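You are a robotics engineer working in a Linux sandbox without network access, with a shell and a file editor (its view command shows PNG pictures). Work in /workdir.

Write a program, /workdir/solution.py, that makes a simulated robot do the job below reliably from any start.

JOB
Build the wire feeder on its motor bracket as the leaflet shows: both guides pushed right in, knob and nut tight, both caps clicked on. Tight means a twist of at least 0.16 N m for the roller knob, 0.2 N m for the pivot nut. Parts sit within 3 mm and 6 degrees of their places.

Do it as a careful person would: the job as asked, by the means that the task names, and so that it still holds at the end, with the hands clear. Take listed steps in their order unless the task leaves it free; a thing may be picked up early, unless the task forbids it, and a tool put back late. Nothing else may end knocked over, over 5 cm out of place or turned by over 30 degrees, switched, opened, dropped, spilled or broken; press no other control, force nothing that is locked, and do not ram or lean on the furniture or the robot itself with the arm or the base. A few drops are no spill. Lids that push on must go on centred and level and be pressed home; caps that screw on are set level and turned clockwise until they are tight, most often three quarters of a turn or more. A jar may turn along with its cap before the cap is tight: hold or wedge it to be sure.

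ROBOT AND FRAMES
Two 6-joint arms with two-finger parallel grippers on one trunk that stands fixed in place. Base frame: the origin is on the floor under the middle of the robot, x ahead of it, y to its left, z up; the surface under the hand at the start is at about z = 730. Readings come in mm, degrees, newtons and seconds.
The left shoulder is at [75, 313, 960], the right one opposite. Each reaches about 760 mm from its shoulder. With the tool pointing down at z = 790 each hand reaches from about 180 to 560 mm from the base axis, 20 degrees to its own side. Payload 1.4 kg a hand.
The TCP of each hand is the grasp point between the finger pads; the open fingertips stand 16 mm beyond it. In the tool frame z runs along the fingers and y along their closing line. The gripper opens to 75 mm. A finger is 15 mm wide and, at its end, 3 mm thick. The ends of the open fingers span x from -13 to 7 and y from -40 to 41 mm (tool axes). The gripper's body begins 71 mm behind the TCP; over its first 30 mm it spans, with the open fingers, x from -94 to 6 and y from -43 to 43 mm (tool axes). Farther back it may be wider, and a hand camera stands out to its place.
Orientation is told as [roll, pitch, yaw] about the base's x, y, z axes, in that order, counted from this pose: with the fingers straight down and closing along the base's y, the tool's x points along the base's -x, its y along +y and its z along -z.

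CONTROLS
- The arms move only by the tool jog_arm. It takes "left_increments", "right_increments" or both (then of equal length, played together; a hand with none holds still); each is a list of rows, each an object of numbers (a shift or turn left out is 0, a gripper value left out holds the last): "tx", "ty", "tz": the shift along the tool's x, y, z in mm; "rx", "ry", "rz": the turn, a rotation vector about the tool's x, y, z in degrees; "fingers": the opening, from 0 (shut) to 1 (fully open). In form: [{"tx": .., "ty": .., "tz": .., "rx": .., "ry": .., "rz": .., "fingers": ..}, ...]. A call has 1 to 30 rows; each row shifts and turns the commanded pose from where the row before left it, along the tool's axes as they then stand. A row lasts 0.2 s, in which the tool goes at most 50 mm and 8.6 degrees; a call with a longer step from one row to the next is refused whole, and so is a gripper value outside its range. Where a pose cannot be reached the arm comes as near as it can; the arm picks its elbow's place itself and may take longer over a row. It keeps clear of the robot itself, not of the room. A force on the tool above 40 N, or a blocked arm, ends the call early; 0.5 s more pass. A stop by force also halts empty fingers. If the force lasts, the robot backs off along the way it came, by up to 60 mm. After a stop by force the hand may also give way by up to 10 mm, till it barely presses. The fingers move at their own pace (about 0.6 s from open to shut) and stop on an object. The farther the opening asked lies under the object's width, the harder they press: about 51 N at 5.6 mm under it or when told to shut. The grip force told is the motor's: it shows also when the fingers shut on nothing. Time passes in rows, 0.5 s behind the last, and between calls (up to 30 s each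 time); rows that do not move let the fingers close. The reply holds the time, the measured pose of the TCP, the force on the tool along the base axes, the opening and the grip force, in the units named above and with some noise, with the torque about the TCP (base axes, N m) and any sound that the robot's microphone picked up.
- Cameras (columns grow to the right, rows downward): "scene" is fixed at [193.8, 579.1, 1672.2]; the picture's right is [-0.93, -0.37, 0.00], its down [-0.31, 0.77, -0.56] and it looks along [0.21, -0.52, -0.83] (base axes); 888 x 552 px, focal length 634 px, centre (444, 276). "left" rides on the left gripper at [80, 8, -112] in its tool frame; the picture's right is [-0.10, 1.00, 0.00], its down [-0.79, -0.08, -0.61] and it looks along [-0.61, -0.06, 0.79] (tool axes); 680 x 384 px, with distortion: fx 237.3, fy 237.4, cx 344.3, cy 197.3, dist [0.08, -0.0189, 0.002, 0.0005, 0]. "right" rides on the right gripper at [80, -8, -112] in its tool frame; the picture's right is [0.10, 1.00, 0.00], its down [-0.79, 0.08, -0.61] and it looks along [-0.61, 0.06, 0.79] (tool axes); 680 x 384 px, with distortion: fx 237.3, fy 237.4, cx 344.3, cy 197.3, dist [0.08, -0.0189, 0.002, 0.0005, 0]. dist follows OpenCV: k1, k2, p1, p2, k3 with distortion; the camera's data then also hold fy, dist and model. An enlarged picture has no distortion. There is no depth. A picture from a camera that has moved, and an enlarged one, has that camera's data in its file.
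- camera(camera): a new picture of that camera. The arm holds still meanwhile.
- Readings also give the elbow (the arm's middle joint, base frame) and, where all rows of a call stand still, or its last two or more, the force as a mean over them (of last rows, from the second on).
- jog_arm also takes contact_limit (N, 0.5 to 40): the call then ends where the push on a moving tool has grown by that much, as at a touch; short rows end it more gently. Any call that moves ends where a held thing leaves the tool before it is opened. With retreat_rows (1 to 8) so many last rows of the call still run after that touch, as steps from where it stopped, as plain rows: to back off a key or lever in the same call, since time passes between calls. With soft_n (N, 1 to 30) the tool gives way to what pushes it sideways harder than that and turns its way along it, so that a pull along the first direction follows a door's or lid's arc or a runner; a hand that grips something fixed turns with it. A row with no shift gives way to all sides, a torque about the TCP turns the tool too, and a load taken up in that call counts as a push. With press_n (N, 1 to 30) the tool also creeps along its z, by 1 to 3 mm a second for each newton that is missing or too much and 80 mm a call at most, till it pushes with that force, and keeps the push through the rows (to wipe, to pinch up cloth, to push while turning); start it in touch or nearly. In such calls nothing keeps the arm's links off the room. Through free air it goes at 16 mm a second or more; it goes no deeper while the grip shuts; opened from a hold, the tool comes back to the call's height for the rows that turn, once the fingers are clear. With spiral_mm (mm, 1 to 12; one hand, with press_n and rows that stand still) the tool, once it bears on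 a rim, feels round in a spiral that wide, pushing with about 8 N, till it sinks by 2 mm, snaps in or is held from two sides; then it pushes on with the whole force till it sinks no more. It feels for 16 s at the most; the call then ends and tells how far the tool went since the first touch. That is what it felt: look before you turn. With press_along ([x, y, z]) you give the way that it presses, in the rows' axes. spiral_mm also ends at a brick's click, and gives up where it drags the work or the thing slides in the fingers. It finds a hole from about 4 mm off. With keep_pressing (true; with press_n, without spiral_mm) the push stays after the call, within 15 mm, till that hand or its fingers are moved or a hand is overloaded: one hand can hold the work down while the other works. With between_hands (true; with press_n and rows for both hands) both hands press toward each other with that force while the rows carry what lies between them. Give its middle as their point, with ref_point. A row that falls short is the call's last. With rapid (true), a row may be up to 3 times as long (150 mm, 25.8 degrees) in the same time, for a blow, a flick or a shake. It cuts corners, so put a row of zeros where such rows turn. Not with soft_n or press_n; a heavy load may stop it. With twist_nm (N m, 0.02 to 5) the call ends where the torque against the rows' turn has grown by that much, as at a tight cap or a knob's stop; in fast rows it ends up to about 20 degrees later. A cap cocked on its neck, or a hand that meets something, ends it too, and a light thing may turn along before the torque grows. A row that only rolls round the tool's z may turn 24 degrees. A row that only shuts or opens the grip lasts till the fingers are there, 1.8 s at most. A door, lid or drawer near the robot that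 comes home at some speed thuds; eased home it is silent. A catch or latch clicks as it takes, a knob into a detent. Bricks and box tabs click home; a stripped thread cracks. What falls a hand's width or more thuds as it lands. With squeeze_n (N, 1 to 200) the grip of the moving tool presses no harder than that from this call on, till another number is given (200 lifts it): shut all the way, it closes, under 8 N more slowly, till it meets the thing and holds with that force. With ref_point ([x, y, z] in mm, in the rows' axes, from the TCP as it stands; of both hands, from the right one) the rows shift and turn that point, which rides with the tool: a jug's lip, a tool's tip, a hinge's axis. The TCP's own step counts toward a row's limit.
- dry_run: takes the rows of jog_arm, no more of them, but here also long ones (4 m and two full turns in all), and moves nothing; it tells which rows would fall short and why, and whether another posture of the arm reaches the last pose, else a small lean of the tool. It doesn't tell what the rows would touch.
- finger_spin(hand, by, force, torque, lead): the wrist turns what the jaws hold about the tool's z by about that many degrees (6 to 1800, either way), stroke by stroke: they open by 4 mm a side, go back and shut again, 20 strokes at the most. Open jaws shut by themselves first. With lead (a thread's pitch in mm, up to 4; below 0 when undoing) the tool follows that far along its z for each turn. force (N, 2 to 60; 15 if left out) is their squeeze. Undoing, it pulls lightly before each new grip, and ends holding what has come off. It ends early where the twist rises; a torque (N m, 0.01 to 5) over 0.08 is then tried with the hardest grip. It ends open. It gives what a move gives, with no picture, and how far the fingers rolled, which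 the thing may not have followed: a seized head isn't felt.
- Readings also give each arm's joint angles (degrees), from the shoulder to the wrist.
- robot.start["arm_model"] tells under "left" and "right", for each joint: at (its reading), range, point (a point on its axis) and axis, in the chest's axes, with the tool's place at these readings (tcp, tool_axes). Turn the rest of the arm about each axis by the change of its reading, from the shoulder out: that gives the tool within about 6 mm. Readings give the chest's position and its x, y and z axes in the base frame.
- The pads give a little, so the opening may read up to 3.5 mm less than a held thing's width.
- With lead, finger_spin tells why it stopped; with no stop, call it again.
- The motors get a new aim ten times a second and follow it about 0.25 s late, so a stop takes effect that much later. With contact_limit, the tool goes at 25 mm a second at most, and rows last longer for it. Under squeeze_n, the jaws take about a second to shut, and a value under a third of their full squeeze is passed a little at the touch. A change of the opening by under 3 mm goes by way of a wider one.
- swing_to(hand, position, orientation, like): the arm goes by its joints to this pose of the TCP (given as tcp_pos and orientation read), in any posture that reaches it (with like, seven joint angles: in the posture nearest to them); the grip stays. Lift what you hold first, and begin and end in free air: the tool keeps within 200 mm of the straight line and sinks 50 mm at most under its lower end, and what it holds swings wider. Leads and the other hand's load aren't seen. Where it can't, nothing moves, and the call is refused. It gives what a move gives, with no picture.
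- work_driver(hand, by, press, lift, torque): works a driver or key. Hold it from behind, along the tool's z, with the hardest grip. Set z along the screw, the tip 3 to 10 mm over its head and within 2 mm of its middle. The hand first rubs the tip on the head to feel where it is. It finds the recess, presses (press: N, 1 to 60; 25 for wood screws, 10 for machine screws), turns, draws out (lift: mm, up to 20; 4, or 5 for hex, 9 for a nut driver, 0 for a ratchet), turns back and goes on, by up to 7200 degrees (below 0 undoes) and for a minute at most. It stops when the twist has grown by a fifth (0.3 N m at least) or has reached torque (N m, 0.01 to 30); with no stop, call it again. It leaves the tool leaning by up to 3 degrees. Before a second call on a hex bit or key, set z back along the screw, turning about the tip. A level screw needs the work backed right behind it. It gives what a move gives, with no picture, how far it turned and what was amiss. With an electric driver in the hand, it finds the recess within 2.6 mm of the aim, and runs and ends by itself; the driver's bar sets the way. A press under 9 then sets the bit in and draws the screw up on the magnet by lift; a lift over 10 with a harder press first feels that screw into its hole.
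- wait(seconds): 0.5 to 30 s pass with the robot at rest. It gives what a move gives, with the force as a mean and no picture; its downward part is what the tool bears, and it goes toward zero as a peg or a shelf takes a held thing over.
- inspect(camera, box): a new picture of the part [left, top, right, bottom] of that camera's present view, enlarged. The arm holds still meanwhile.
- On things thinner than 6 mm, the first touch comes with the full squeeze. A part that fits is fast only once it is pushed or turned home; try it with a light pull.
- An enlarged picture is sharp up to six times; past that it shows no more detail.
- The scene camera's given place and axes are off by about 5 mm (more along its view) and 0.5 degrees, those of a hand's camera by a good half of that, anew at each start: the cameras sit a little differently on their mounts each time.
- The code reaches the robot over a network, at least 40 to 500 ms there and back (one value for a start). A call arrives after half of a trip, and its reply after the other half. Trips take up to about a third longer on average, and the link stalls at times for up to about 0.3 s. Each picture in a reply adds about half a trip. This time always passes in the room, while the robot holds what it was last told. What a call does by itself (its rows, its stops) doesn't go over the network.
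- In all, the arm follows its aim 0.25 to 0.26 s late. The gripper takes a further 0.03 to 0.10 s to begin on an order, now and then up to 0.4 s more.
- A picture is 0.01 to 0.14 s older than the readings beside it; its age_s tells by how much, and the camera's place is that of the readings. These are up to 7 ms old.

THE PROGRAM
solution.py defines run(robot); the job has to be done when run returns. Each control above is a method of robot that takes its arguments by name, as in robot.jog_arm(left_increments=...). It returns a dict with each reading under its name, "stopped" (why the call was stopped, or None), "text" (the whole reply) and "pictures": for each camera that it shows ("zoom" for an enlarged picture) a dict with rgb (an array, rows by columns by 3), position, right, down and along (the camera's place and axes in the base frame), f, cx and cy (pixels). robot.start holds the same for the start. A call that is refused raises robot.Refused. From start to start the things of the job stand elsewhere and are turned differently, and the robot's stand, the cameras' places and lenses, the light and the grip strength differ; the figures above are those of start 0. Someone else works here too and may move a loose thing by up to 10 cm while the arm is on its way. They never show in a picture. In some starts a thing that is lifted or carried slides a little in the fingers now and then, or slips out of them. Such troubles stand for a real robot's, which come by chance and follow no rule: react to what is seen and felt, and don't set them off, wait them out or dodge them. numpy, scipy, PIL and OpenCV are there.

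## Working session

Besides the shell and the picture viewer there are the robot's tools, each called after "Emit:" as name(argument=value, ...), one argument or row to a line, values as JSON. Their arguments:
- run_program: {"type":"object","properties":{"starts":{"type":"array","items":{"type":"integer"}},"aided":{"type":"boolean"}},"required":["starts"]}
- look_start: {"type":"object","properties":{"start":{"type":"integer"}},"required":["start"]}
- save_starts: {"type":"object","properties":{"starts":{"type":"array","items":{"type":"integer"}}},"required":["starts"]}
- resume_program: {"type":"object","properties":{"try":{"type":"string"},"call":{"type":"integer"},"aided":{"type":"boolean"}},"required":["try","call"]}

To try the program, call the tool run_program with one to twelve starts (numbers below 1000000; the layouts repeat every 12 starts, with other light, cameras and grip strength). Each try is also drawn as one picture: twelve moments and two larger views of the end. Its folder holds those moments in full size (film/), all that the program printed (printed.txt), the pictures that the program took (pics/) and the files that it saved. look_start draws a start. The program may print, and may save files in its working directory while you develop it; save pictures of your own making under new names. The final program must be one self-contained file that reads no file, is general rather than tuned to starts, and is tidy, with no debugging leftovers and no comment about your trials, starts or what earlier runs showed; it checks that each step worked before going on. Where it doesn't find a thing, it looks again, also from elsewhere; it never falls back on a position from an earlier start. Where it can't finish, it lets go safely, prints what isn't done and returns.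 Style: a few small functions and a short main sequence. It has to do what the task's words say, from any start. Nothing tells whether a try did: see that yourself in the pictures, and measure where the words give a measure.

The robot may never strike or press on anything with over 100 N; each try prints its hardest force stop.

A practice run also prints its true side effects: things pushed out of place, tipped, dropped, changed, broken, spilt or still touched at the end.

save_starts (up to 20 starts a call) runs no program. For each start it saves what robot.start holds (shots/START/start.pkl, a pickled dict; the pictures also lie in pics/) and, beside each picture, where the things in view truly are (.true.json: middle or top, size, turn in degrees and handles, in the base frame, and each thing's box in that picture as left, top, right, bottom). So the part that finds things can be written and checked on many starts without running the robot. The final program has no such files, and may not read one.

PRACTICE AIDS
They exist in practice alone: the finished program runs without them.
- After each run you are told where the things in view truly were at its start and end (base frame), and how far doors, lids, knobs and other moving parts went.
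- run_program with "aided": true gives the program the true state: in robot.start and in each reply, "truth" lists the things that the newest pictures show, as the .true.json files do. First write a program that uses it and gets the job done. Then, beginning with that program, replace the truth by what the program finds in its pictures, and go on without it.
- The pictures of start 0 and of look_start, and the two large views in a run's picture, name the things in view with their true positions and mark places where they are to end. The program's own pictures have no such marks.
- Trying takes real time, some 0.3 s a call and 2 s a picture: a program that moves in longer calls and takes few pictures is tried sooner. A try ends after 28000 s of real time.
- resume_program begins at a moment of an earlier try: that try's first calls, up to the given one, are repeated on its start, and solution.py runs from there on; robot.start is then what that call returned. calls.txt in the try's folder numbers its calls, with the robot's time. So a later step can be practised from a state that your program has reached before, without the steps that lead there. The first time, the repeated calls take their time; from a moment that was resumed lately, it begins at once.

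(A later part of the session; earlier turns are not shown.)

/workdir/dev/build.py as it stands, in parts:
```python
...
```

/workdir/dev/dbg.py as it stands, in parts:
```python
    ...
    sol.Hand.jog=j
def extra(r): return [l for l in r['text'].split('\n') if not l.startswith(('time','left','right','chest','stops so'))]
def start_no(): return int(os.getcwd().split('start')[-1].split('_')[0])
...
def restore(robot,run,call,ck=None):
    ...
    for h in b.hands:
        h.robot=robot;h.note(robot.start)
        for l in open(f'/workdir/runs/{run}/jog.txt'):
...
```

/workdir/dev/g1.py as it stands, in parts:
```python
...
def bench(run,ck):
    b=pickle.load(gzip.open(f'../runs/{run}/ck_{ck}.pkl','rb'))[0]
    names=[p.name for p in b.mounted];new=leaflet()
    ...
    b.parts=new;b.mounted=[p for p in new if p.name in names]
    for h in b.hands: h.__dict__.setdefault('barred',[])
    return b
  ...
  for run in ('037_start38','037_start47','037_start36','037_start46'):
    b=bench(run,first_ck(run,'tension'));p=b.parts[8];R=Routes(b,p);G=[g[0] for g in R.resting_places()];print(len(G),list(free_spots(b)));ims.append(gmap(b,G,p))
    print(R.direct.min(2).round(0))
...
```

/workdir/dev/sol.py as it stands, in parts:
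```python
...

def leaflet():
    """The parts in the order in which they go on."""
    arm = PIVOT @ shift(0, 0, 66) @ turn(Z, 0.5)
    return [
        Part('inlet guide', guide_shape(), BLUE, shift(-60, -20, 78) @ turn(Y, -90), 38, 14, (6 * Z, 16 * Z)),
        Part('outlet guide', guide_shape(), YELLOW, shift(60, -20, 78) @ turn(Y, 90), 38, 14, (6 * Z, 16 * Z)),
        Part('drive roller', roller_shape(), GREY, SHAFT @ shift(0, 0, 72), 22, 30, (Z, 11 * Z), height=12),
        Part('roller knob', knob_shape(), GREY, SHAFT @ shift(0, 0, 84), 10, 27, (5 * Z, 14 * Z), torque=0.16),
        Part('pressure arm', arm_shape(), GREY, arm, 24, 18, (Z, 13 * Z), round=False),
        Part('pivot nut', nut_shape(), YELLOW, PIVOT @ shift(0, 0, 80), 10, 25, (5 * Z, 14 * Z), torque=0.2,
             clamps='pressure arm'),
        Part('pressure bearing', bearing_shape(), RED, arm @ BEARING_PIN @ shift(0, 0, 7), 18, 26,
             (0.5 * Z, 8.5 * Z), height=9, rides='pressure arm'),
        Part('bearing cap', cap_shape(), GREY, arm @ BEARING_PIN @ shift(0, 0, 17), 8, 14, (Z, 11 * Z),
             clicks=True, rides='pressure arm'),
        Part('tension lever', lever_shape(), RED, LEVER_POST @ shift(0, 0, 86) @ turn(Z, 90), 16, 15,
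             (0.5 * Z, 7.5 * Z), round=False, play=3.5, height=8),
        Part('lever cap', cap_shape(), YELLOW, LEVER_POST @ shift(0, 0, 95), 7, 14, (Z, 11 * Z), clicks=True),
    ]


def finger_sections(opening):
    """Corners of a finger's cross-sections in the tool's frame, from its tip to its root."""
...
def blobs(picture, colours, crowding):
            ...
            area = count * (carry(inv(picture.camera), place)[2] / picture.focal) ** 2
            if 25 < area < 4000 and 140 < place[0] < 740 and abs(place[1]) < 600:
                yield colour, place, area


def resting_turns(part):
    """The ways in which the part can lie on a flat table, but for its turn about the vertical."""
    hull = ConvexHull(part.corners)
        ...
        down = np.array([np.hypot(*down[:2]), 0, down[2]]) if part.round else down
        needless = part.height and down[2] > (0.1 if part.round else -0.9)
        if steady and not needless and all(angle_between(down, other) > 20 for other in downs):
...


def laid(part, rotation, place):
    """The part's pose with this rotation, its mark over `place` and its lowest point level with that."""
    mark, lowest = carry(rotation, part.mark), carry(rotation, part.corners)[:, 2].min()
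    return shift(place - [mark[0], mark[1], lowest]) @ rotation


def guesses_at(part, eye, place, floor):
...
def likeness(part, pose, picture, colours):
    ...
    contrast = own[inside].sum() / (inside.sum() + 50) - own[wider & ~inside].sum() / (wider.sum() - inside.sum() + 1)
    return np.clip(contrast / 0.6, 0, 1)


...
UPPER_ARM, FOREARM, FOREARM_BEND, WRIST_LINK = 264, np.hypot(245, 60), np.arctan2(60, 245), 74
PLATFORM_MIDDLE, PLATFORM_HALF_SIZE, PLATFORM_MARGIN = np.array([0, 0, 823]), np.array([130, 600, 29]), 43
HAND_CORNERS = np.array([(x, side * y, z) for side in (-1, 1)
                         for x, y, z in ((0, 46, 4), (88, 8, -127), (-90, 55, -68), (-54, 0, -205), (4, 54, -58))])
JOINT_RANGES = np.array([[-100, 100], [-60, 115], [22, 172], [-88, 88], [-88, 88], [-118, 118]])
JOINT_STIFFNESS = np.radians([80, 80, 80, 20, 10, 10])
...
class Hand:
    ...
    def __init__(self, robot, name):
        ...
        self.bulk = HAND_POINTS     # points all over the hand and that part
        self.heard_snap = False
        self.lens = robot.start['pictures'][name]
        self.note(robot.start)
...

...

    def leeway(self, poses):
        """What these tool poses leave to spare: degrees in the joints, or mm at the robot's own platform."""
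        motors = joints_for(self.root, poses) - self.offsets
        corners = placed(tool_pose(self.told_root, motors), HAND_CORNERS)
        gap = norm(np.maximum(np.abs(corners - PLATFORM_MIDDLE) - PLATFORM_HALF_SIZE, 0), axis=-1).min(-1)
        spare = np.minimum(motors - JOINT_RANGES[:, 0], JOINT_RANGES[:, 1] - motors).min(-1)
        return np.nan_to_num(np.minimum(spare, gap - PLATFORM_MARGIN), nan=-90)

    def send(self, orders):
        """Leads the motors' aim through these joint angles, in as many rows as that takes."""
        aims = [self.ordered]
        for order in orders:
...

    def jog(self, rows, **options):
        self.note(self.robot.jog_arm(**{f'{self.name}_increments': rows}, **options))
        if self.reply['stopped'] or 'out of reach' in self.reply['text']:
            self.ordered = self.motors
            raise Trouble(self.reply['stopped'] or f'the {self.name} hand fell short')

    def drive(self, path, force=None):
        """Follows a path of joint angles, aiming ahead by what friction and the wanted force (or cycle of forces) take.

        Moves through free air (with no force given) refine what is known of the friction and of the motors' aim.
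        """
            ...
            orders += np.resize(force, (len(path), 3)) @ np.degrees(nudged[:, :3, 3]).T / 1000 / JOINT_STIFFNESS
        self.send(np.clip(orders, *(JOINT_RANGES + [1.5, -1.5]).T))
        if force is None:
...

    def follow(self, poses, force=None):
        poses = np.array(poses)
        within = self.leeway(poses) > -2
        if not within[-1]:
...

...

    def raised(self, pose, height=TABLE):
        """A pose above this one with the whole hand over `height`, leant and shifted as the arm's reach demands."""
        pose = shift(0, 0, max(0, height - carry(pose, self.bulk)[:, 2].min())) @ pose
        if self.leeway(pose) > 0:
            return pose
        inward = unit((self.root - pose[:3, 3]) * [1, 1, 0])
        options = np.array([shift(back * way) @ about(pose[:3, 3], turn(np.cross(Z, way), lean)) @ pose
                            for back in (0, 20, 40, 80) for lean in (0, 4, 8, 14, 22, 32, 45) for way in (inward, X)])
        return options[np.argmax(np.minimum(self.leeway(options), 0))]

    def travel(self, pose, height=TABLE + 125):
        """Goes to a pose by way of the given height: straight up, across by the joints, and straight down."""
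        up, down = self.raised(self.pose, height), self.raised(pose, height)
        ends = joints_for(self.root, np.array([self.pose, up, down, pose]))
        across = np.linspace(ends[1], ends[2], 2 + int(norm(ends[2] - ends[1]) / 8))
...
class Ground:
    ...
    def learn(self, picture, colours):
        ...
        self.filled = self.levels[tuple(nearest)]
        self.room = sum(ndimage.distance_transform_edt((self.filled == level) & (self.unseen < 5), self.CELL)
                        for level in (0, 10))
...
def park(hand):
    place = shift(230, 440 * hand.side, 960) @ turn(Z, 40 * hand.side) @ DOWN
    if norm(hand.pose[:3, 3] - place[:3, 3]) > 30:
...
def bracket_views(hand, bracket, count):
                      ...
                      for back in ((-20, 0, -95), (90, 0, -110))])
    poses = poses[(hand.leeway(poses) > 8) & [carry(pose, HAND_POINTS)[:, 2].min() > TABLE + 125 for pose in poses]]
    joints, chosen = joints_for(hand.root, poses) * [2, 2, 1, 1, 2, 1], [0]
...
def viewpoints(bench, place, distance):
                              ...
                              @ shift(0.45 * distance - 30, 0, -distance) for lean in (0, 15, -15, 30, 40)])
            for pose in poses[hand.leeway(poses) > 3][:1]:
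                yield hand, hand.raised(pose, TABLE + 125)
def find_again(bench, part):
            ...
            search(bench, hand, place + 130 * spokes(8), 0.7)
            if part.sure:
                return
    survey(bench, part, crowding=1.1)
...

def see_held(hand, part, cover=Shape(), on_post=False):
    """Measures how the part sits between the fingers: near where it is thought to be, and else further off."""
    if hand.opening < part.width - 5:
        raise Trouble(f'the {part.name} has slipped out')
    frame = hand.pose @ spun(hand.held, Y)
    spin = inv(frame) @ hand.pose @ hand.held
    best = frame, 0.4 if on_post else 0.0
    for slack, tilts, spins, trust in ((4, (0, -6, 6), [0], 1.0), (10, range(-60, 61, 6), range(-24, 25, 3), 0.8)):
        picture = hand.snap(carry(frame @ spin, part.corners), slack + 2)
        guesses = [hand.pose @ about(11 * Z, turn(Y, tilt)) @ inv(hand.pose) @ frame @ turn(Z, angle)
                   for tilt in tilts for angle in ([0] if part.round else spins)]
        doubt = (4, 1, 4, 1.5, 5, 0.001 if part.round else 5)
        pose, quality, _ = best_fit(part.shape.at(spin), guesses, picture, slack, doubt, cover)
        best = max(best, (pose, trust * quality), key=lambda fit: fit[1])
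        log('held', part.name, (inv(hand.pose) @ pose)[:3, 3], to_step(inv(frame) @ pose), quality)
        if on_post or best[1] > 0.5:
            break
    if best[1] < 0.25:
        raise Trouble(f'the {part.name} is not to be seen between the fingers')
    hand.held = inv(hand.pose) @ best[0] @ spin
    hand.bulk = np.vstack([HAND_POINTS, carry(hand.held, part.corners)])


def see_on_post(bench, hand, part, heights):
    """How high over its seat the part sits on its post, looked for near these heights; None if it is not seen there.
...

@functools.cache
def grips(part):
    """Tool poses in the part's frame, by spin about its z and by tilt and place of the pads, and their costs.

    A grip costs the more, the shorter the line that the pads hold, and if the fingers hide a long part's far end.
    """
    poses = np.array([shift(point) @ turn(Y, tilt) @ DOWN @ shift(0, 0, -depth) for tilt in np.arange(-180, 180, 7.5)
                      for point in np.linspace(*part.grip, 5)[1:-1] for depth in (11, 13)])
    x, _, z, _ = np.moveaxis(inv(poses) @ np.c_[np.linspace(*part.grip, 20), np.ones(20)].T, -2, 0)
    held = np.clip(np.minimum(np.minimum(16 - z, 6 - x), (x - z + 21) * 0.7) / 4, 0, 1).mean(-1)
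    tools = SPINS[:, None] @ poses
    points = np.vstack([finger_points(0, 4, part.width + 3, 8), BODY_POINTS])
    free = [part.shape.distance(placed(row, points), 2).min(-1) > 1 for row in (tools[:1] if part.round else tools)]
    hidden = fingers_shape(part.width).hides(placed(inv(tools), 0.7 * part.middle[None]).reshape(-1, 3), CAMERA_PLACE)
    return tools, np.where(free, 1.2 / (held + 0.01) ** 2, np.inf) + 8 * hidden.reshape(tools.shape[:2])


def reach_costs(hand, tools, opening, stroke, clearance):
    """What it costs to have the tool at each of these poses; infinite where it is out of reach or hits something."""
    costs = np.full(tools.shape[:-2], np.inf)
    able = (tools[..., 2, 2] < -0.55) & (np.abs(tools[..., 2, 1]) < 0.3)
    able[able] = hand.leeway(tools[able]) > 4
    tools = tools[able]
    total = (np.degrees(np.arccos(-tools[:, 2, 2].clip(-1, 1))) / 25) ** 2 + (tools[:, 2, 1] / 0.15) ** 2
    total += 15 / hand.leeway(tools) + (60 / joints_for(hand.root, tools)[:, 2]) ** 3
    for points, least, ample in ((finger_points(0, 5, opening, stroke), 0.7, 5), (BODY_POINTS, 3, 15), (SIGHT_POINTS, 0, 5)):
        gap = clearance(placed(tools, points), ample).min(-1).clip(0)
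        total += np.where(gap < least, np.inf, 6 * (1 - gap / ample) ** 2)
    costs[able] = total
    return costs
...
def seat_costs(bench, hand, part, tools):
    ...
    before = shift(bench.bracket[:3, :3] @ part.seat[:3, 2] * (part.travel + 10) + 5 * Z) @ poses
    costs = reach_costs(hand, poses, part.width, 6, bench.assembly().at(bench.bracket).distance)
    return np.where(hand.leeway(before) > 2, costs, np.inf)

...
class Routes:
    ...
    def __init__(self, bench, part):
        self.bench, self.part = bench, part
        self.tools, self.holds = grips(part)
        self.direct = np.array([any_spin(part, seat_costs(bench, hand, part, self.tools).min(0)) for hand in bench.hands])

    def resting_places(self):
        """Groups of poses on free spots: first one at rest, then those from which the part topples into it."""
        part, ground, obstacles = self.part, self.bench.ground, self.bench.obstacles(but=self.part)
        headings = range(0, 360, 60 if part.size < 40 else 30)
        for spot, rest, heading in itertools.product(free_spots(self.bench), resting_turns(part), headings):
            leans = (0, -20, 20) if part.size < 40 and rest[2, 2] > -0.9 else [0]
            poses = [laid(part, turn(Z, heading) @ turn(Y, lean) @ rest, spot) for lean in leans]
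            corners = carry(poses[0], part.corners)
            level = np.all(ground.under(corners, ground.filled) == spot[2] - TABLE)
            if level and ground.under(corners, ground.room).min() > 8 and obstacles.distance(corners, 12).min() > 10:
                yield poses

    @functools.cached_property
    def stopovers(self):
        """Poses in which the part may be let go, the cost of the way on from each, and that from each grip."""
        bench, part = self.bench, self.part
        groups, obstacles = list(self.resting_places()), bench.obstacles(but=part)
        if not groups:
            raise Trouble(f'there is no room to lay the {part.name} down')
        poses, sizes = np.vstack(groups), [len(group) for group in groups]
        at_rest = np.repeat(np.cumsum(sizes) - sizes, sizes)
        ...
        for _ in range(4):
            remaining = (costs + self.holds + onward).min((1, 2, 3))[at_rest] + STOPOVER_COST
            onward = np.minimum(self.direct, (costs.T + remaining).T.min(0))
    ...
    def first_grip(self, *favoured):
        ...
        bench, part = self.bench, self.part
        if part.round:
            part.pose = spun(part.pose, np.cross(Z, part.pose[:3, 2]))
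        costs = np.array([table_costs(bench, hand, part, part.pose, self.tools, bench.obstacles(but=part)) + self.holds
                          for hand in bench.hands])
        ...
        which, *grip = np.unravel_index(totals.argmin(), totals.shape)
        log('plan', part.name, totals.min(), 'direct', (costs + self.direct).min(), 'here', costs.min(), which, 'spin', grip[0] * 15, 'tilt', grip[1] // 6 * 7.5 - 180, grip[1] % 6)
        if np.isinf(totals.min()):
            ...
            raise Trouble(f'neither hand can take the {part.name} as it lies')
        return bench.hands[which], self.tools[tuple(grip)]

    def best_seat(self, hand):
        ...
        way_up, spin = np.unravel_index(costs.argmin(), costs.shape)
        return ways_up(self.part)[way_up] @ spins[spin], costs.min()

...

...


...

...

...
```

View /workdir/dev/v/m.png

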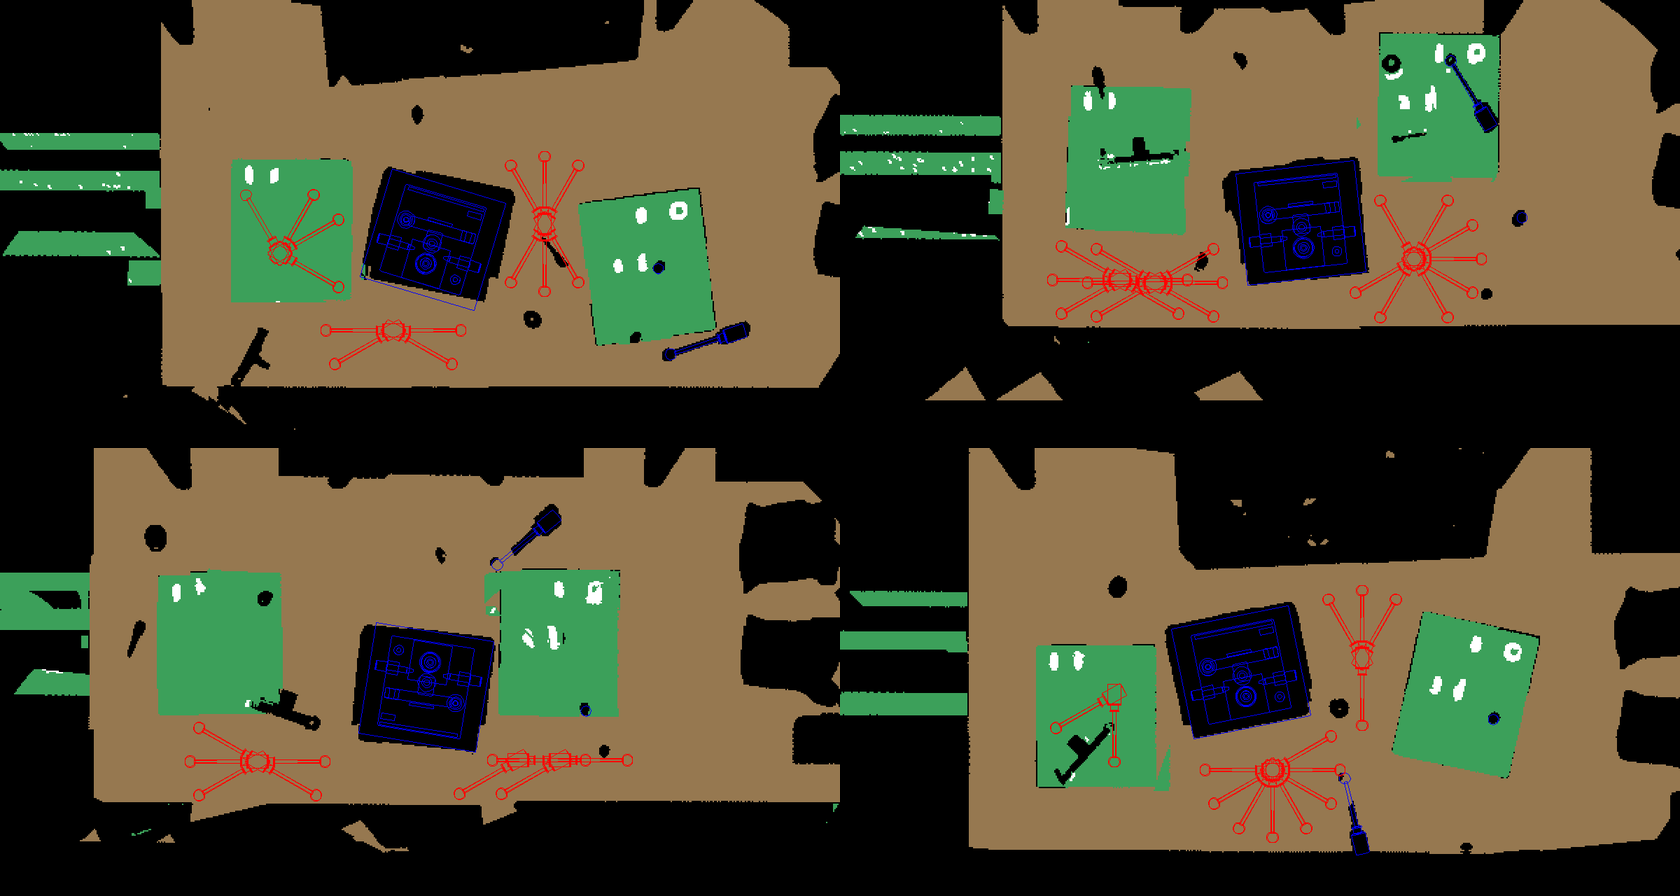

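```bash
cd /workdir/dev && cat > ps.py <<'E'
from ld import *
run,a,z=sys.argv[1],int(sys.argv[2]),int(sys.argv[3])
ck=max(int(f.split('_')[-1][:-4]) for f in glob.glob(f'../runs/{run}/ck_*.pkl'))
b=pickle.load(gzip.open(f'../runs/{run}/ck_{ck}.pkl','rb'))[0]
np.set_printoptions(precision=1)
for l in open(f'../runs/{run}/jog.txt'):
    j=json.loads(l);h=b.hands[j[1]=='right']
    if a<=j[0]<=z:
        T=tool_pose(h.root,np.array(j[6])+h.offsets)
        print(j[0],j[1][0],np.array(j[6]),'lag',np.subtract(j[5],j[6]),T[:3,3],'z',(100*T[:3,2]).astype(int),'F',j[8],'w',j[7])
E
python3 ps.py 037_start44 745 755;python3 ps.py 037_start44 840 847; ./rg 037_start36 100 135 | cut -c1-120; python3 ps.py 037_start36 111 113
```

```text
745 l [-67.   70.5  39.8  51.4 -14.  112.3] lag [-0.2 -0.4  0.9 -0.3 -0.4  0.4] [ 228.  -281.8  805.8] z [-13 -34 -92] F [1.1, -3.3, 0.3] w 36.5
746 l [-67.   70.5  39.8  51.4 -14.1 112.2] lag [-0.1  0.1  0.7 -0.4 -0.2  0.3] [ 227.9 -281.7  805.8] z [-13 -34 -92] F [0.2, 1.1, -0.5] w 25.5
748 l [-67.5  75.5  31.6  52.1 -11.7 106.4] lag [-0.2  0.8  1.9 -1.1  0.7 -0.8] [ 232.9 -294.5  797.5] z [ -8 -37 -92] F [2.8, -4.8, 0.7] w 25.5
750 l [-67.9  77.3  34.8  48.9 -11.6 106.4] lag [-0.1  0.9  0.3 -0.8  0.7 -0.6] [ 226.7 -288.5  765. ] z [ -9 -34 -93] F [1.7, -4.9, 0.4] w 25.5
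751 l [-67.8  78.   34.2  48.4 -11.3 106.2] lag [ 0.   0.7  0.9 -0.9  0.4 -0.5] [ 228.5 -290.   761.1] z [ -9 -34 -93] F [-3.3, 7.4, 1.9] w 25.5
752 l [-67.8  78.1  34.9  47.2 -11.4 106.1] lag [-0.  -0.9  0.4  0.2  0.4 -0.4] [ 228.9 -291.2  758.3] z [ -8 -35 -93] F [2.2, -3.7, -1.4] w 25.5
753 l [-67.8  77.9  34.8  48.3 -11.3 106.1] lag [-0.1 -0.7  0.1  0.   0.4 -0.3] [ 227.9 -288.4  759.7] z [ -9 -34 -93] F [3.2, -6.8, -1.8] w 25.5
754 l [-67.8  78.1  32.6  49.7 -11.3 106. ] lag [-0.1 -1.   2.2 -1.2  0.3 -0.2] [ 229.4 -291.3  767.1] z [ -9 -34 -93] F [1.4, -1.7, -1.5] w 13.0
755 l [-67.8  76.2  28.4  56.2 -11.3 106. ] lag [-0.  -1.2  0.6 -0.5  0.1 -0. ] [ 229.4 -290.8  802.6] z [ -9 -34 -93] F [-2.6, 8.8, -1.4] w 13.0
840 l [-16.6  69.5  62.6  85.8 -59.8  36.5] lag [-0.4  3.7  0.6  0.7  2.6 -1.4] [384.1  41.7 852.5] z [-54 -75 -36] F [-7.2, 3.3, 16.8] w 13.0
841 l [-16.5  69.1  62.8  85.6 -60.1  37. ] lag [-0.1  0.4 -0.2  0.2  0.3 -0.5] [385.6  41.3 855.1] z [-54 -75 -36] F [3.7, 3.8, 5.2] w 13.0
842 l [-69.   75.7  38.9  45.5 -10.7 105.3] lag [ 1.   2.1 -4.8  3.5 -0.   0.5] [ 216.9 -290.   761.7] z [ -8 -35 -93] F [-3.4, 9.5, 3.3] w 13.0
843 l [-68.7  75.9  38.7  45.5 -11.7 105.7] lag [ 1.   3.4 -4.3  2.4 -0.   0.7] [ 217.2 -290.4  761.4] z [-10 -35 -92] F [-1.6, 4.2, 5.3] w 13.0
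844 l [-68.9  74.6  41.4  43.3 -11.7 105.5] lag [ 0.2  1.3 -2.7  2.2  0.   0.2] [ 215.5 -290.8  762.6] z [ -9 -36 -92] F [4.9, -8.1, 3.1] w 13.0
845 l [-69.7  74.5  42.6  42.7 -11.6 105.7] lag [ 1.   1.4 -3.9  2.8 -0.   0.1] [ 206.3 -289.7  757.4] z [-10 -35 -92] F [-0.9, 3.9, -0.2] w 22.9
846 l [-69.7  73.9  42.1  46.  -14.8 105.9] lag [ 1.1  1.6 -5.7  4.1 -1.2  0.4] [ 195.  -284.   765.6] z [-16 -33 -92] F [0.6, 1.1, 0.3] w 22.9
847 l [-70.2  74.1  42.6  45.7 -14.7 105.8] lag [0. 0. 0. 0. 0. 0.] [ 190.  -283.1  761.5] z [-17 -33 -92] F [1.9, -4.2, 0.4] w 22.9
[100] loose inlet guide [478.68 400.71 735.44] [ 0.92 -0.38 0.07] moved [ 1.47 1.57 -3.84] 0.84
[100] plan inlet guide 4.34 direct 4.34 here -1.33 0 spin 0 tilt -97.50 2
[102] near [-0.27 0.24 -0.31] 0.87
[104] at grip [-1.52 -0.48 0.38 -0.03 0.07 0.22]
[105] closed 12.60 51.40
[107] held inlet guide [11.81 -0.35 9.31] [-0.1 -0.35 0.61 -1.03 0.68 -0. ] 0.87
[107] seat cost 5.24
[110] held inlet guide [11.56 -0.28 9.79] [ 0.44 0.07 0.31 0.06 -0.42 -0. ] 0.86
[110] off [-2.67 3.47] 45.41 [-0.18 -0.02 -0.31] [2.3, -2.7, 0.9]
[113] held inlet guide [10.65 -0.37 11.91] [ 2. -0.12 1.16 -0.27 -4.67 -0.12] 0.88
[113] off [-10.02 0.5 ] 43.10 [-0.8 4.24 -0.32] [9.4, -12.3, -0.5]
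[113] TROUBLE the left hand cannot reach that far
[113] CHECKPOINT inlet guide t 197.40 cpu 59.18
[123] blob [465.55 407.47 744. ] [('inlet guide', 0.77)]
[123] plan inlet guide 12.27 direct 12.27 here 5.75 0 spin 0 tilt -97.50 2
[126] loose inlet guide [477.56 401.95 735.52] [ 0.92 -0.37 0.08] moved [ 3.46 -3.02 -1.95] 0.84
[126] plan inlet guide 8.44 direct 8.44 here 2.48 0 spin 0 tilt -97.50 2
[128] near [ 0.16 -0.93 -0.7 ] 0.87
[130] at grip [ 0.42 -0.03 0.46 0.23 0.14 -0.02]
[131] closed 12.60 50.80
[133] held inlet guide [10.74 -0.13 8.88] [-0.3 -0.13 -0.3 -0.09 -0.12 -0. ] 0.89
[133] seat cost 6.28
111 l [-54.2  68.1  36.8  63.5   3.8 -43.2] lag [ 0.3 -1.4  0.8 -0.5  0.2 -0.4] [ 403.9 -120.7  818.4] z [ 24 -15 -95] F [9.4, -12.3, -0.5] w 12.6
```

```bash
cd /workdir/dev && cat > p1.py <<'E'
from ed import *
# ---- holds
fn('20_','Part','''
class Hold:
    """A round or flat-sided stretch of a part, along the z of a frame, where the pads may take it."""

    def __init__(self, width, start, end, frame=HERE, flat=False):
        self.width, self.ends, self.frame, self.flat = width, np.outer([start, end], Z), frame, flat
        self.middle = carry(frame, self.ends.mean(0))


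@dataclass(eq=False)
class Part:
    """A part, which goes onto its seat along its own -z."""
    name: str
    shape: Shape
    colour: int
    seat: np.ndarray            # its place on the bracket
    travel: float               # from the first touch to the seat
    holds: list                 # it is put on by the first; a second serves to lay it down better
    clicks: bool = False        # it snaps on
    round: bool = True          # its turn about z does not matter
    play: float = 9.0           # or else how far that turn may be off when it is put on
    height: float = 0.0         # given if it fits either way up
    torque: float = 0.0         # given if it screws on
    rides: str = ''             # the part that carries its seat
    clamps: str = ''            # the part that can no longer swing once it is tight
    pose: np.ndarray = None     # where it was last seen or let go
    sure: float = 0.0           # how sure it is that it lies there
    fast: bool = False          # it has been felt to be tight, or has clicked
    tried: list = field(default_factory=list)   # hands and tool poses with which it has been gripped, and a weight

    def __post_init__(self):
        middles = [corners.mean(0) for corners, _ in self.shape.solids]
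        volumes = [ConvexHull(corners).volume for corners, _ in self.shape.solids]
        self.home, self.hold = self.seat, self.holds[0]
        self.corners = self.shape.corners()
        self.size = np.ptp(self.corners, axis=0).max()
        self.middle = np.average(middles, 0, volumes)
        self.mark = middles[np.argmax(volumes)] if self.colour == RED else self.middle

    @property
    def width(self):
        return self.hold.width
''')
fn('20_','leaflet','''
def leaflet():
    """The parts in the order in which they go on."""
    arm, lever = PIVOT @ shift(0, 0, 66) @ turn(Z, 0.5), LEVER_POST @ shift(0, 0, 86) @ turn(Z, 90)
    tab = Hold(22, 15, 27, shift(45, 0, 3.5) @ turn(X, 90) @ turn(Z, 90), flat=True)
    handle = Hold(20, 84, 96, shift(0, 0, 4) @ turn(Y, 90))
    return [
        Part('inlet guide', guide_shape(), BLUE, shift(-60, -20, 78) @ turn(Y, -90), 38, [Hold(14, 6, 16)]),
        Part('outlet guide', guide_shape(), YELLOW, shift(60, -20, 78) @ turn(Y, 90), 38, [Hold(14, 6, 16)]),
        Part('drive roller', roller_shape(), GREY, SHAFT @ shift(0, 0, 72), 22, [Hold(30, 1, 11)], height=12),
        Part('roller knob', knob_shape(), GREY, SHAFT @ shift(0, 0, 84), 10, [Hold(27, 5, 14)], torque=0.16),
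        Part('pressure arm', arm_shape(), GREY, arm, 24, [Hold(18, 1, 13), tab], round=False),
        Part('pivot nut', nut_shape(), YELLOW, PIVOT @ shift(0, 0, 80), 10, [Hold(25, 5, 14)], torque=0.2,
             clamps='pressure arm'),
        Part('pressure bearing', bearing_shape(), RED, arm @ BEARING_PIN @ shift(0, 0, 7), 18, [Hold(26, 0.5, 8.5)],
             height=9, rides='pressure arm'),
        Part('bearing cap', cap_shape(), GREY, arm @ BEARING_PIN @ shift(0, 0, 17), 8, [Hold(14, 1, 11)],
             clicks=True, rides='pressure arm'),
        Part('tension lever', lever_shape(), RED, lever, 16, [Hold(15, 0.5, 7.5), handle], round=False, play=3.5, height=8),
        Part('lever cap', cap_shape(), YELLOW, LEVER_POST @ shift(0, 0, 95), 7, [Hold(14, 1, 11)], clicks=True),
    ]
''')
# ---- colour
sub('37_','if 25 < area < 4000 and','if (6 if colour == RED else 25) < area < 4000 and')
sub('37_','needless = part.height and down[2] > (0.1 if part.round else -0.9)','needless = part.height and down[2] > 0.1')
sub('37_','but for its turn about the vertical."""','but for its turn about the vertical; upright first."""')
fn('37_','laid','''
def laid(part, rotation, place):
    """The part's pose with this rotation, centred over `place` and with its lowest point level with that."""
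    corners = carry(rotation, part.corners)
    return shift(place - corners.min(0) - np.ptp(corners, axis=0) * [0.5, 0.5, 0]) @ rotation
''')
sub('37_','''    return np.clip(contrast / 0.6, 0, 1)''','''    return np.clip(min(contrast / 0.6, 20 * np.sum(colours[inside] == part.colour) / (inside.sum() + 1)), 0, 1)''')
sub('55_','''            if part.sure:
                return''','''            if part.sure > SURE:
                return''')
sub('45_','(self.unseen < 5)','(self.unseen < 9)')
# ---- arm
sub('40_','[[-100, 100], [-60, 115], [22, 172], [-88, 88], [-88, 88], [-118, 118]]','[[-100, 100], [-60, 115], [38, 170], [-85, 85], [-85, 85], [-115, 115]]')
fn('40_','leeway','''
    def leeway(self, poses):
        """What these tool poses leave to spare, in degrees or mm: to the joints' ends and to the robot itself."""
        motors = joints_for(self.root, poses) - self.offsets
        corners = placed(tool_pose(self.told_root, motors), HAND_CORNERS)
        spares = [motors - JOINT_RANGES[:, 0], JOINT_RANGES[:, 1] - motors,
                  norm(np.maximum(np.abs(corners - PLATFORM_MIDDLE) - PLATFORM_HALF_SIZE, 0), axis=-1) - PLATFORM_MARGIN,
                  norm((corners - self.told_root)[..., :2], axis=-1) - SHOULDER_MARGIN,
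                  norm(motors[..., None, :] - self.barred, axis=-1) - 5]
        return np.nan_to_num(np.concatenate(spares, -1).min(-1), nan=-90)
''')
sub('40_','''PLATFORM_MIDDLE, PLATFORM_HALF_SIZE, PLATFORM_MARGIN = np.array([0, 0, 823]), np.array([130, 600, 29]), 43''',
'''PLATFORM_MIDDLE, PLATFORM_HALF_SIZE = np.array([0, 0, 823]), np.array([130, 600, 29])
PLATFORM_MARGIN, SHOULDER_MARGIN = 44, 50''')
sub('40_','''        self.heard_snap = False
        self.lens''','''        self.barred = np.zeros((0, 6))  # the last postures that the arm would not take
        self.heard_snap = False
        self.lens''')
fn('40_','jog','''
    def jog(self, rows, **options):
        self.note(self.robot.jog_arm(**{f'{self.name}_increments': rows}, **options))
        if 'out of reach' in self.reply['text']:
            self.barred = np.vstack([self.barred[-3:], self.ordered])
        elif not self.reply['stopped']:
            return
        self.ordered = self.motors
        raise Trouble(self.reply['stopped'] or f'the {self.name} hand fell short')
''')
sub('40_','*(JOINT_RANGES + [1.5, -1.5]).T','*(JOINT_RANGES + [-2, 2]).T')
sub('40_','within = self.leeway(poses) > -2','within = self.leeway(poses) > -1.5')
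fn('40_','raised','''
    def raised(self, pose, height=TABLE):
        """A pose above this one with the whole hand over `height`, leant and shifted as the arm's reach demands."""
        lowest = carry(pose, self.bulk)[:, 2].min()
        pose = shift(0, 0, max(0, height - lowest)) @ pose
        if self.leeway(pose) > 0:
            return pose
        inward = unit((self.root - pose[:3, 3]) * [1, 1, 0])
        amounts = sorted(itertools.product((0, 6, 12, 20, 40, 80), (0, 4, 8, 14, 22, 32, 45)), key=sum)
        options = np.array([shift(back * way) @ about(pose[:3, 3], turn(np.cross(Z, way), lean)) @ pose
                            for back, lean in amounts for way in (inward, X)])
        options[:, 2, 3] += np.maximum(max(height, lowest) - placed(options, self.bulk)[..., 2].min(-1), 0)
        return options[np.argmax(np.minimum(self.leeway(options), 0))]
''')
sub('50_','''    place = shift(230, 440 * hand.side, 960) @ turn(Z, 40 * hand.side) @ DOWN''','''    place = hand.raised(shift(230, 440 * hand.side, 960) @ turn(Z, 40 * hand.side) @ DOWN)''')
sub('50_','hand.leeway(poses) > 8','hand.leeway(poses) > 5')
sub('55_','hand.leeway(poses) > 3','hand.leeway(poses) > 1')
# ---- plan
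fn('60_','grips','''
@functools.cache
def grips(part, hold):
    """Tool poses in the part's frame, by spin about the hold and by tilt and place of the pads, and their costs.

    A grip costs the more, the shorter the line that the pads hold, and if the fingers hide a long part's far end.
    A grip on a second hold is so safe that it takes something off the cost of the stopover.
    """
    poses = np.array([shift(point) @ turn(Y, tilt) @ DOWN @ shift(0, 0, -depth) for tilt in np.arange(-180, 180, 7.5)
                      for point in np.linspace(*hold.ends, 5)[1:-1] for depth in (11, 13)])
    x, _, z = np.moveaxis(placed(inv(poses), np.linspace(*hold.ends, 20)), -1, 0)
    held = np.clip(np.minimum(np.minimum(16 - z, 6 - x), (x - z + 21) * 0.7) / 4, 0, 1).mean(-1)
    tools = hold.frame @ SPINS[:, None] @ poses
    points = np.vstack([finger_points(0, 4, hold.width + 3, 8), BODY_POINTS])
    free = np.array([part.shape.distance(placed(row, points), 2).min(-1) > 1 for row in tools[:1 if part.round else None]])
    free = free & ((np.abs(SPINS[:, :1, 0]) > 0.99) | (not hold.flat))
    hidden = fingers_shape(hold.width).hides(placed(inv(tools), 0.7 * part.middle[None]).reshape(-1, 3), CAMERA_PLACE)
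    extra = 8 * hidden.reshape(free.shape) if hold is part.holds[0] else -8
    return tools, np.where(free, 1.2 / (held + 0.01) ** 2, np.inf) + extra


def levelled(part, pose):
    """The pose with its y level, as far as the part is round or the fingers roll it that way as they shut."""
    if part.round:
        return spun(pose, np.cross(Z, pose[:3, 2]))
    if part.height and abs(pose[2, 1]) < 0.42:
        return pose @ about(part.middle, turn(X, -np.degrees(np.arctan(pose[2, 1] / pose[2, 2]))))
    return pose
''')
sub('60_','able[able] = hand.leeway(tools[able]) > 4','able[able] = hand.leeway(tools[able]) > 2')
sub('60_','total += 15 / hand.leeway(tools) + (60 / joints_for(hand.root, tools)[:, 2]) ** 3','total += (16 / (hand.leeway(tools) + 3)) ** 2 + (60 / joints_for(hand.root, tools)[:, 2]) ** 3')
sub('60_','costs = reach_costs(hand, poses, part.width, 6,','costs = reach_costs(hand, poses, part.holds[0].width, 6,')
sub('60_','hand.leeway(before) > 2','hand.leeway(before) > 1')
sub('60_','''        self.tools, self.holds = grips(part)
        self.direct = np.array([any_spin(part, seat_costs(bench, hand, part, self.tools).min(0)) for hand in bench.hands])
''','''        self.tools, self.prices = (np.concatenate(each, 1) for each in zip(*(grips(part, hold) for hold in part.holds)))
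        self.holds = np.repeat(part.holds, self.prices.shape[1] // len(part.holds))
        self.direct = np.array([any_spin(part, seat_costs(bench, hand, part, self.tools).min(0)) for hand in bench.hands])
        self.direct[..., self.holds != part.holds[0]] = np.inf
''')
fn('60_','resting_places','''
    def resting_places(self):
        """Groups of poses on free spots: first one at rest, then those from which the part topples into it."""
        part, ground, obstacles = self.part, self.bench.ground, self.bench.obstacles(but=self.part)
        rests = [levelled(part, rest) for rest in resting_turns(part)]
        upright = min(rests[0][2, 2], abs(part.pose[2, 2]) if part.height else part.pose[2, 2])
        rests = [rest for rest in rests if rest[2, 2] > upright - 0.1]
        for spot, rest, heading in itertools.product(free_spots(self.bench), rests, range(0, 360, 30)):
            leans = (0, -20, 20) if part.size < 40 and rest[2, 2] > -0.9 else [0]
            poses = [laid(part, turn(Z, heading) @ turn(Y, lean) @ rest, spot) for lean in leans]
            corners = carry(poses[0], part.corners)
            level = np.all(ground.under(corners, ground.filled) == spot[2] - TABLE)
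            if level and ground.under(corners, ground.room).min() > 10 and obstacles.distance(corners, 12).min() > 10:
                yield poses
''')
sub('60_','''        if not groups:
            raise Trouble(f'there is no room to lay the {part.name} down')
''','')
sub('60_','groups, obstacles = list(self.resting_places()), bench','groups, obstacles = [[part.pose], *self.resting_places()], bench')
sub('60_','(costs + self.holds + onward)','(costs + self.prices + onward)')
sub('60_','''        if part.round:
            part.pose = spun(part.pose, np.cross(Z, part.pose[:3, 2]))
''','''        part.pose = levelled(part, part.pose)
''')
sub('60_','bench.obstacles(but=part)) + self.holds','bench.obstacles(but=part)) + self.prices')
sub('60_',"'tilt', grip[1] // 6 * 7.5 - 180, grip[1] % 6)","'tilt', grip[1] % 288 // 6 * 7.5 - 180, grip[1] % 6, 'hold', grip[1] // 288)")
sub('60_','''        return bench.hands[which], self.tools[tuple(grip)]''','''        part.hold = self.holds[grip[1]]
        return bench.hands[which], self.tools[tuple(grip)]''')
sub('60_','''        return ways_up(self.part)[way_up] @ spins[spin], costs.min()''','''        return ways_up(self.part)[way_up] @ spins[spin], costs.min() if self.part.hold is self.holds[0] else np.inf''')
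sub('60_','''            raise Trouble(f'the {self.part.name} cannot be laid down as it is held')''','''            return hand.source''')
# ---- work
fn('70_','close_on','''
def close_on(hand, part):
    """Shuts the fingers on the part that lies between them, which centres it and sets it square to them."""
    frame = part.hold.frame @ shift(part.hold.ends.mean(0))
    hold = inv(hand.pose) @ part.pose @ frame
    hand.shut()
    log('closed', hand.opening, hand.reply[hand.name + '_gripper_force'])
    if not -4 < hand.opening - part.width < 1.5:
        hand.open_to(part.width + 12)
        raise Trouble(f'the fingers missed the {part.name}')
    hand.held = aimed(shift(-hold[:3, 3] * Y) @ hold, Z, hold[:3, 2] * [1, 0, 1]) @ inv(frame)
    part.sure = 0
''')
sub('70_','carry(pose, np.mean(part.grip, 0)) - carry(part.pose, np.mean(part.grip, 0))','carry(pose, part.hold.middle) - carry(part.pose, part.hold.middle)')
sub('70_','carry(inv(seat) @ hand.pose @ hand.held, np.mean(part.grip, 0)) - np.mean(part.grip, 0)','carry(inv(seat) @ hand.pose @ hand.held, part.hold.middle) - part.hold.middle')
sub('70_','another goes back to its place."""','another goes back on the table."""')
sub('70_','lay_down(hand, part, hand.source)','lay_down(hand, part, Routes(bench, part).best_stopover(hand))')
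sub('70_','''    tools, holds = grips(part)
    costs = np.array([seat_costs(bench, hand, part, tools)[0] for hand in bench.hands]) + holds''','''    part.hold = part.holds[0]
    tools, prices = grips(part, part.hold)
    costs = np.array([seat_costs(bench, hand, part, tools)[0] for hand in bench.hands]) + prices''')
sub('70_','''    last, stuck, misses, jams = np.inf, 0, 0, 0
''','''    held, last, stuck, misses, jams = hand.held, np.inf, 0, 0, 0
''')
sub('70_','''        if misses == len(SEARCH) or jams == (2 if part.round else len(TWISTS)):''','''        worked_loose = angle_between(held[:3, 2], hand.held[:3, 2]) > 20
        if worked_loose or misses == len(SEARCH) or jams == (2 if part.round else len(TWISTS)):''')
fn('55_','see_held','''
def see_held(hand, part, cover=Shape(), on_post=False):
    """Measures how the part sits between the fingers: near where it is thought to be, and else further off."""
    if hand.opening < part.width - 5:
        raise Trouble(f'the {part.name} has slipped out')
    frame = hand.pose @ spun(hand.held, Y)
    spin = inv(frame) @ hand.pose @ hand.held
    near = (0, -6, 6) if on_post else (0, -6, 6, -12, 12, -18, 18)
    pose, quality, evidence = frame, 0.0, 0.0
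    for slack, tilts, spins in ((4, near, [0]), (10, range(-60, 61, 6), range(-24, 25, 3))):
        picture = hand.snap(carry(frame @ spin, part.corners), slack + 2)
        guesses = [hand.pose @ about(11 * Z, turn(Y, tilt)) @ inv(hand.pose) @ frame @ turn(Z, angle)
                   for tilt in tilts for angle in ([0] if part.round else spins)]
        fit = best_fit(part.shape.at(spin), guesses, picture, slack, (4, 1, 4, 1.5, 5, 0.001 if part.round else 5), cover)
        log('held', part.name, (inv(hand.pose) @ fit[0])[:3, 3], to_step(inv(frame) @ fit[0]), *fit[1:])
        if fit[1] > (0.4 if on_post else 0.27) and fit[2] > 1.3 * evidence:
            pose, quality, evidence = fit
        if on_post or quality > 0.5:
            break
    if not (quality or on_post):
        raise Trouble(f'the {part.name} is not to be seen between the fingers')
    hand.held = inv(hand.pose) @ pose @ spin
    hand.bulk = np.vstack([HAND_POINTS, carry(hand.held, part.corners)])
''')
# ---- screw
sub('80_','''def screw(bench, part, height):
    """Runs a part that sits on its thread down, stroke by stroke, and tightens it."""''','''def swung_under(bench, part):
    """The part that this one will clamp, if it has swung out of line."""
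    for other in bench.mounted:
        if other.name == part.clamps and abs(swing_of(other)) > (1.6 if part.fast else 1.2):
            return other
    return None


def screw(bench, part, height):
    """Runs a part that sits on its thread down, stroke by stroke, and tightens it."""''')
sub('80_','''        stroke = swing(bench, hand, part, hand.pose, -1)
        if height''','''        if swung_under(bench, part):
            return hand.lift(28)
        stroke = swing(bench, hand, part, hand.pose, -1)
        if height''')
sub('80_','hand.pose, 1)[:8], force','hand.pose, 1), force')
sub('90_','''    swung = [other for other in bench.mounted if other.name == part.clamps and abs(swing_of(other)) > 1.2 + 0.4 * part.fast]
''','''    swung = swung_under(bench, part)
''')
sub('90_','elif part.torque and part.fast and (swung or height > 2.5):','elif swung and (part.fast or height < 0.6) or part.torque and part.fast and height > 2.5:')
sub('90_','straighten(bench, *swung)','straighten(bench, swung)')
sub('/workdir/dev/dbg.py',"h.robot=robot;h.note(robot.start)","h.robot=robot;h.note(robot.start);h.__dict__.setdefault('barred',np.zeros((0,6)))")
sub('/workdir/dev/dbg.py',"if not l.startswith(('time','left','right','chest','stops so'))]","if 'out of reach' in l or not l.startswith(('time','left','right','chest','stops so'))]")
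sub('/workdir/dev/g1.py',"'barred',[]","'barred',np.zeros((0,6))")
E
python3 p1.py && python3 build.py && grep -n "part.grip\b" sol.py; cat q5.py
```

```text
from ld import *
run=sys.argv[1]
for d in sorted(glob.glob(f'/workdir/runs/{run}_*')):
    r=d.split('/')[-1];seen=set();out=[]
    sol.log=lambda *a:out.append(f'{a[1].split()[-1][:3]} {a[2]:.0f} {a[9]}/{a[11]:.0f}/{a[12]}')
    for c,l in lines(r):
        n=[k for k in PARTS if l.startswith('CHECKPOINT '+k)]
        if n and n[0] not in seen:
            seen.add(n[0]);b=pickle.load(gzip.open(f'{d}/ck_{c}.pkl','rb'))[0]
            i=list(PARTS).index(n[0]);p=PARTS[n[0]];p.pose,p.seat,p.tried=b.parts[i].pose,b.parts[i].seat,[];b.parts[i]=p
            try: Routes(b,p).first_grip()
            except Trouble: pass
    print(r[-2:],' | '.join(out))
```

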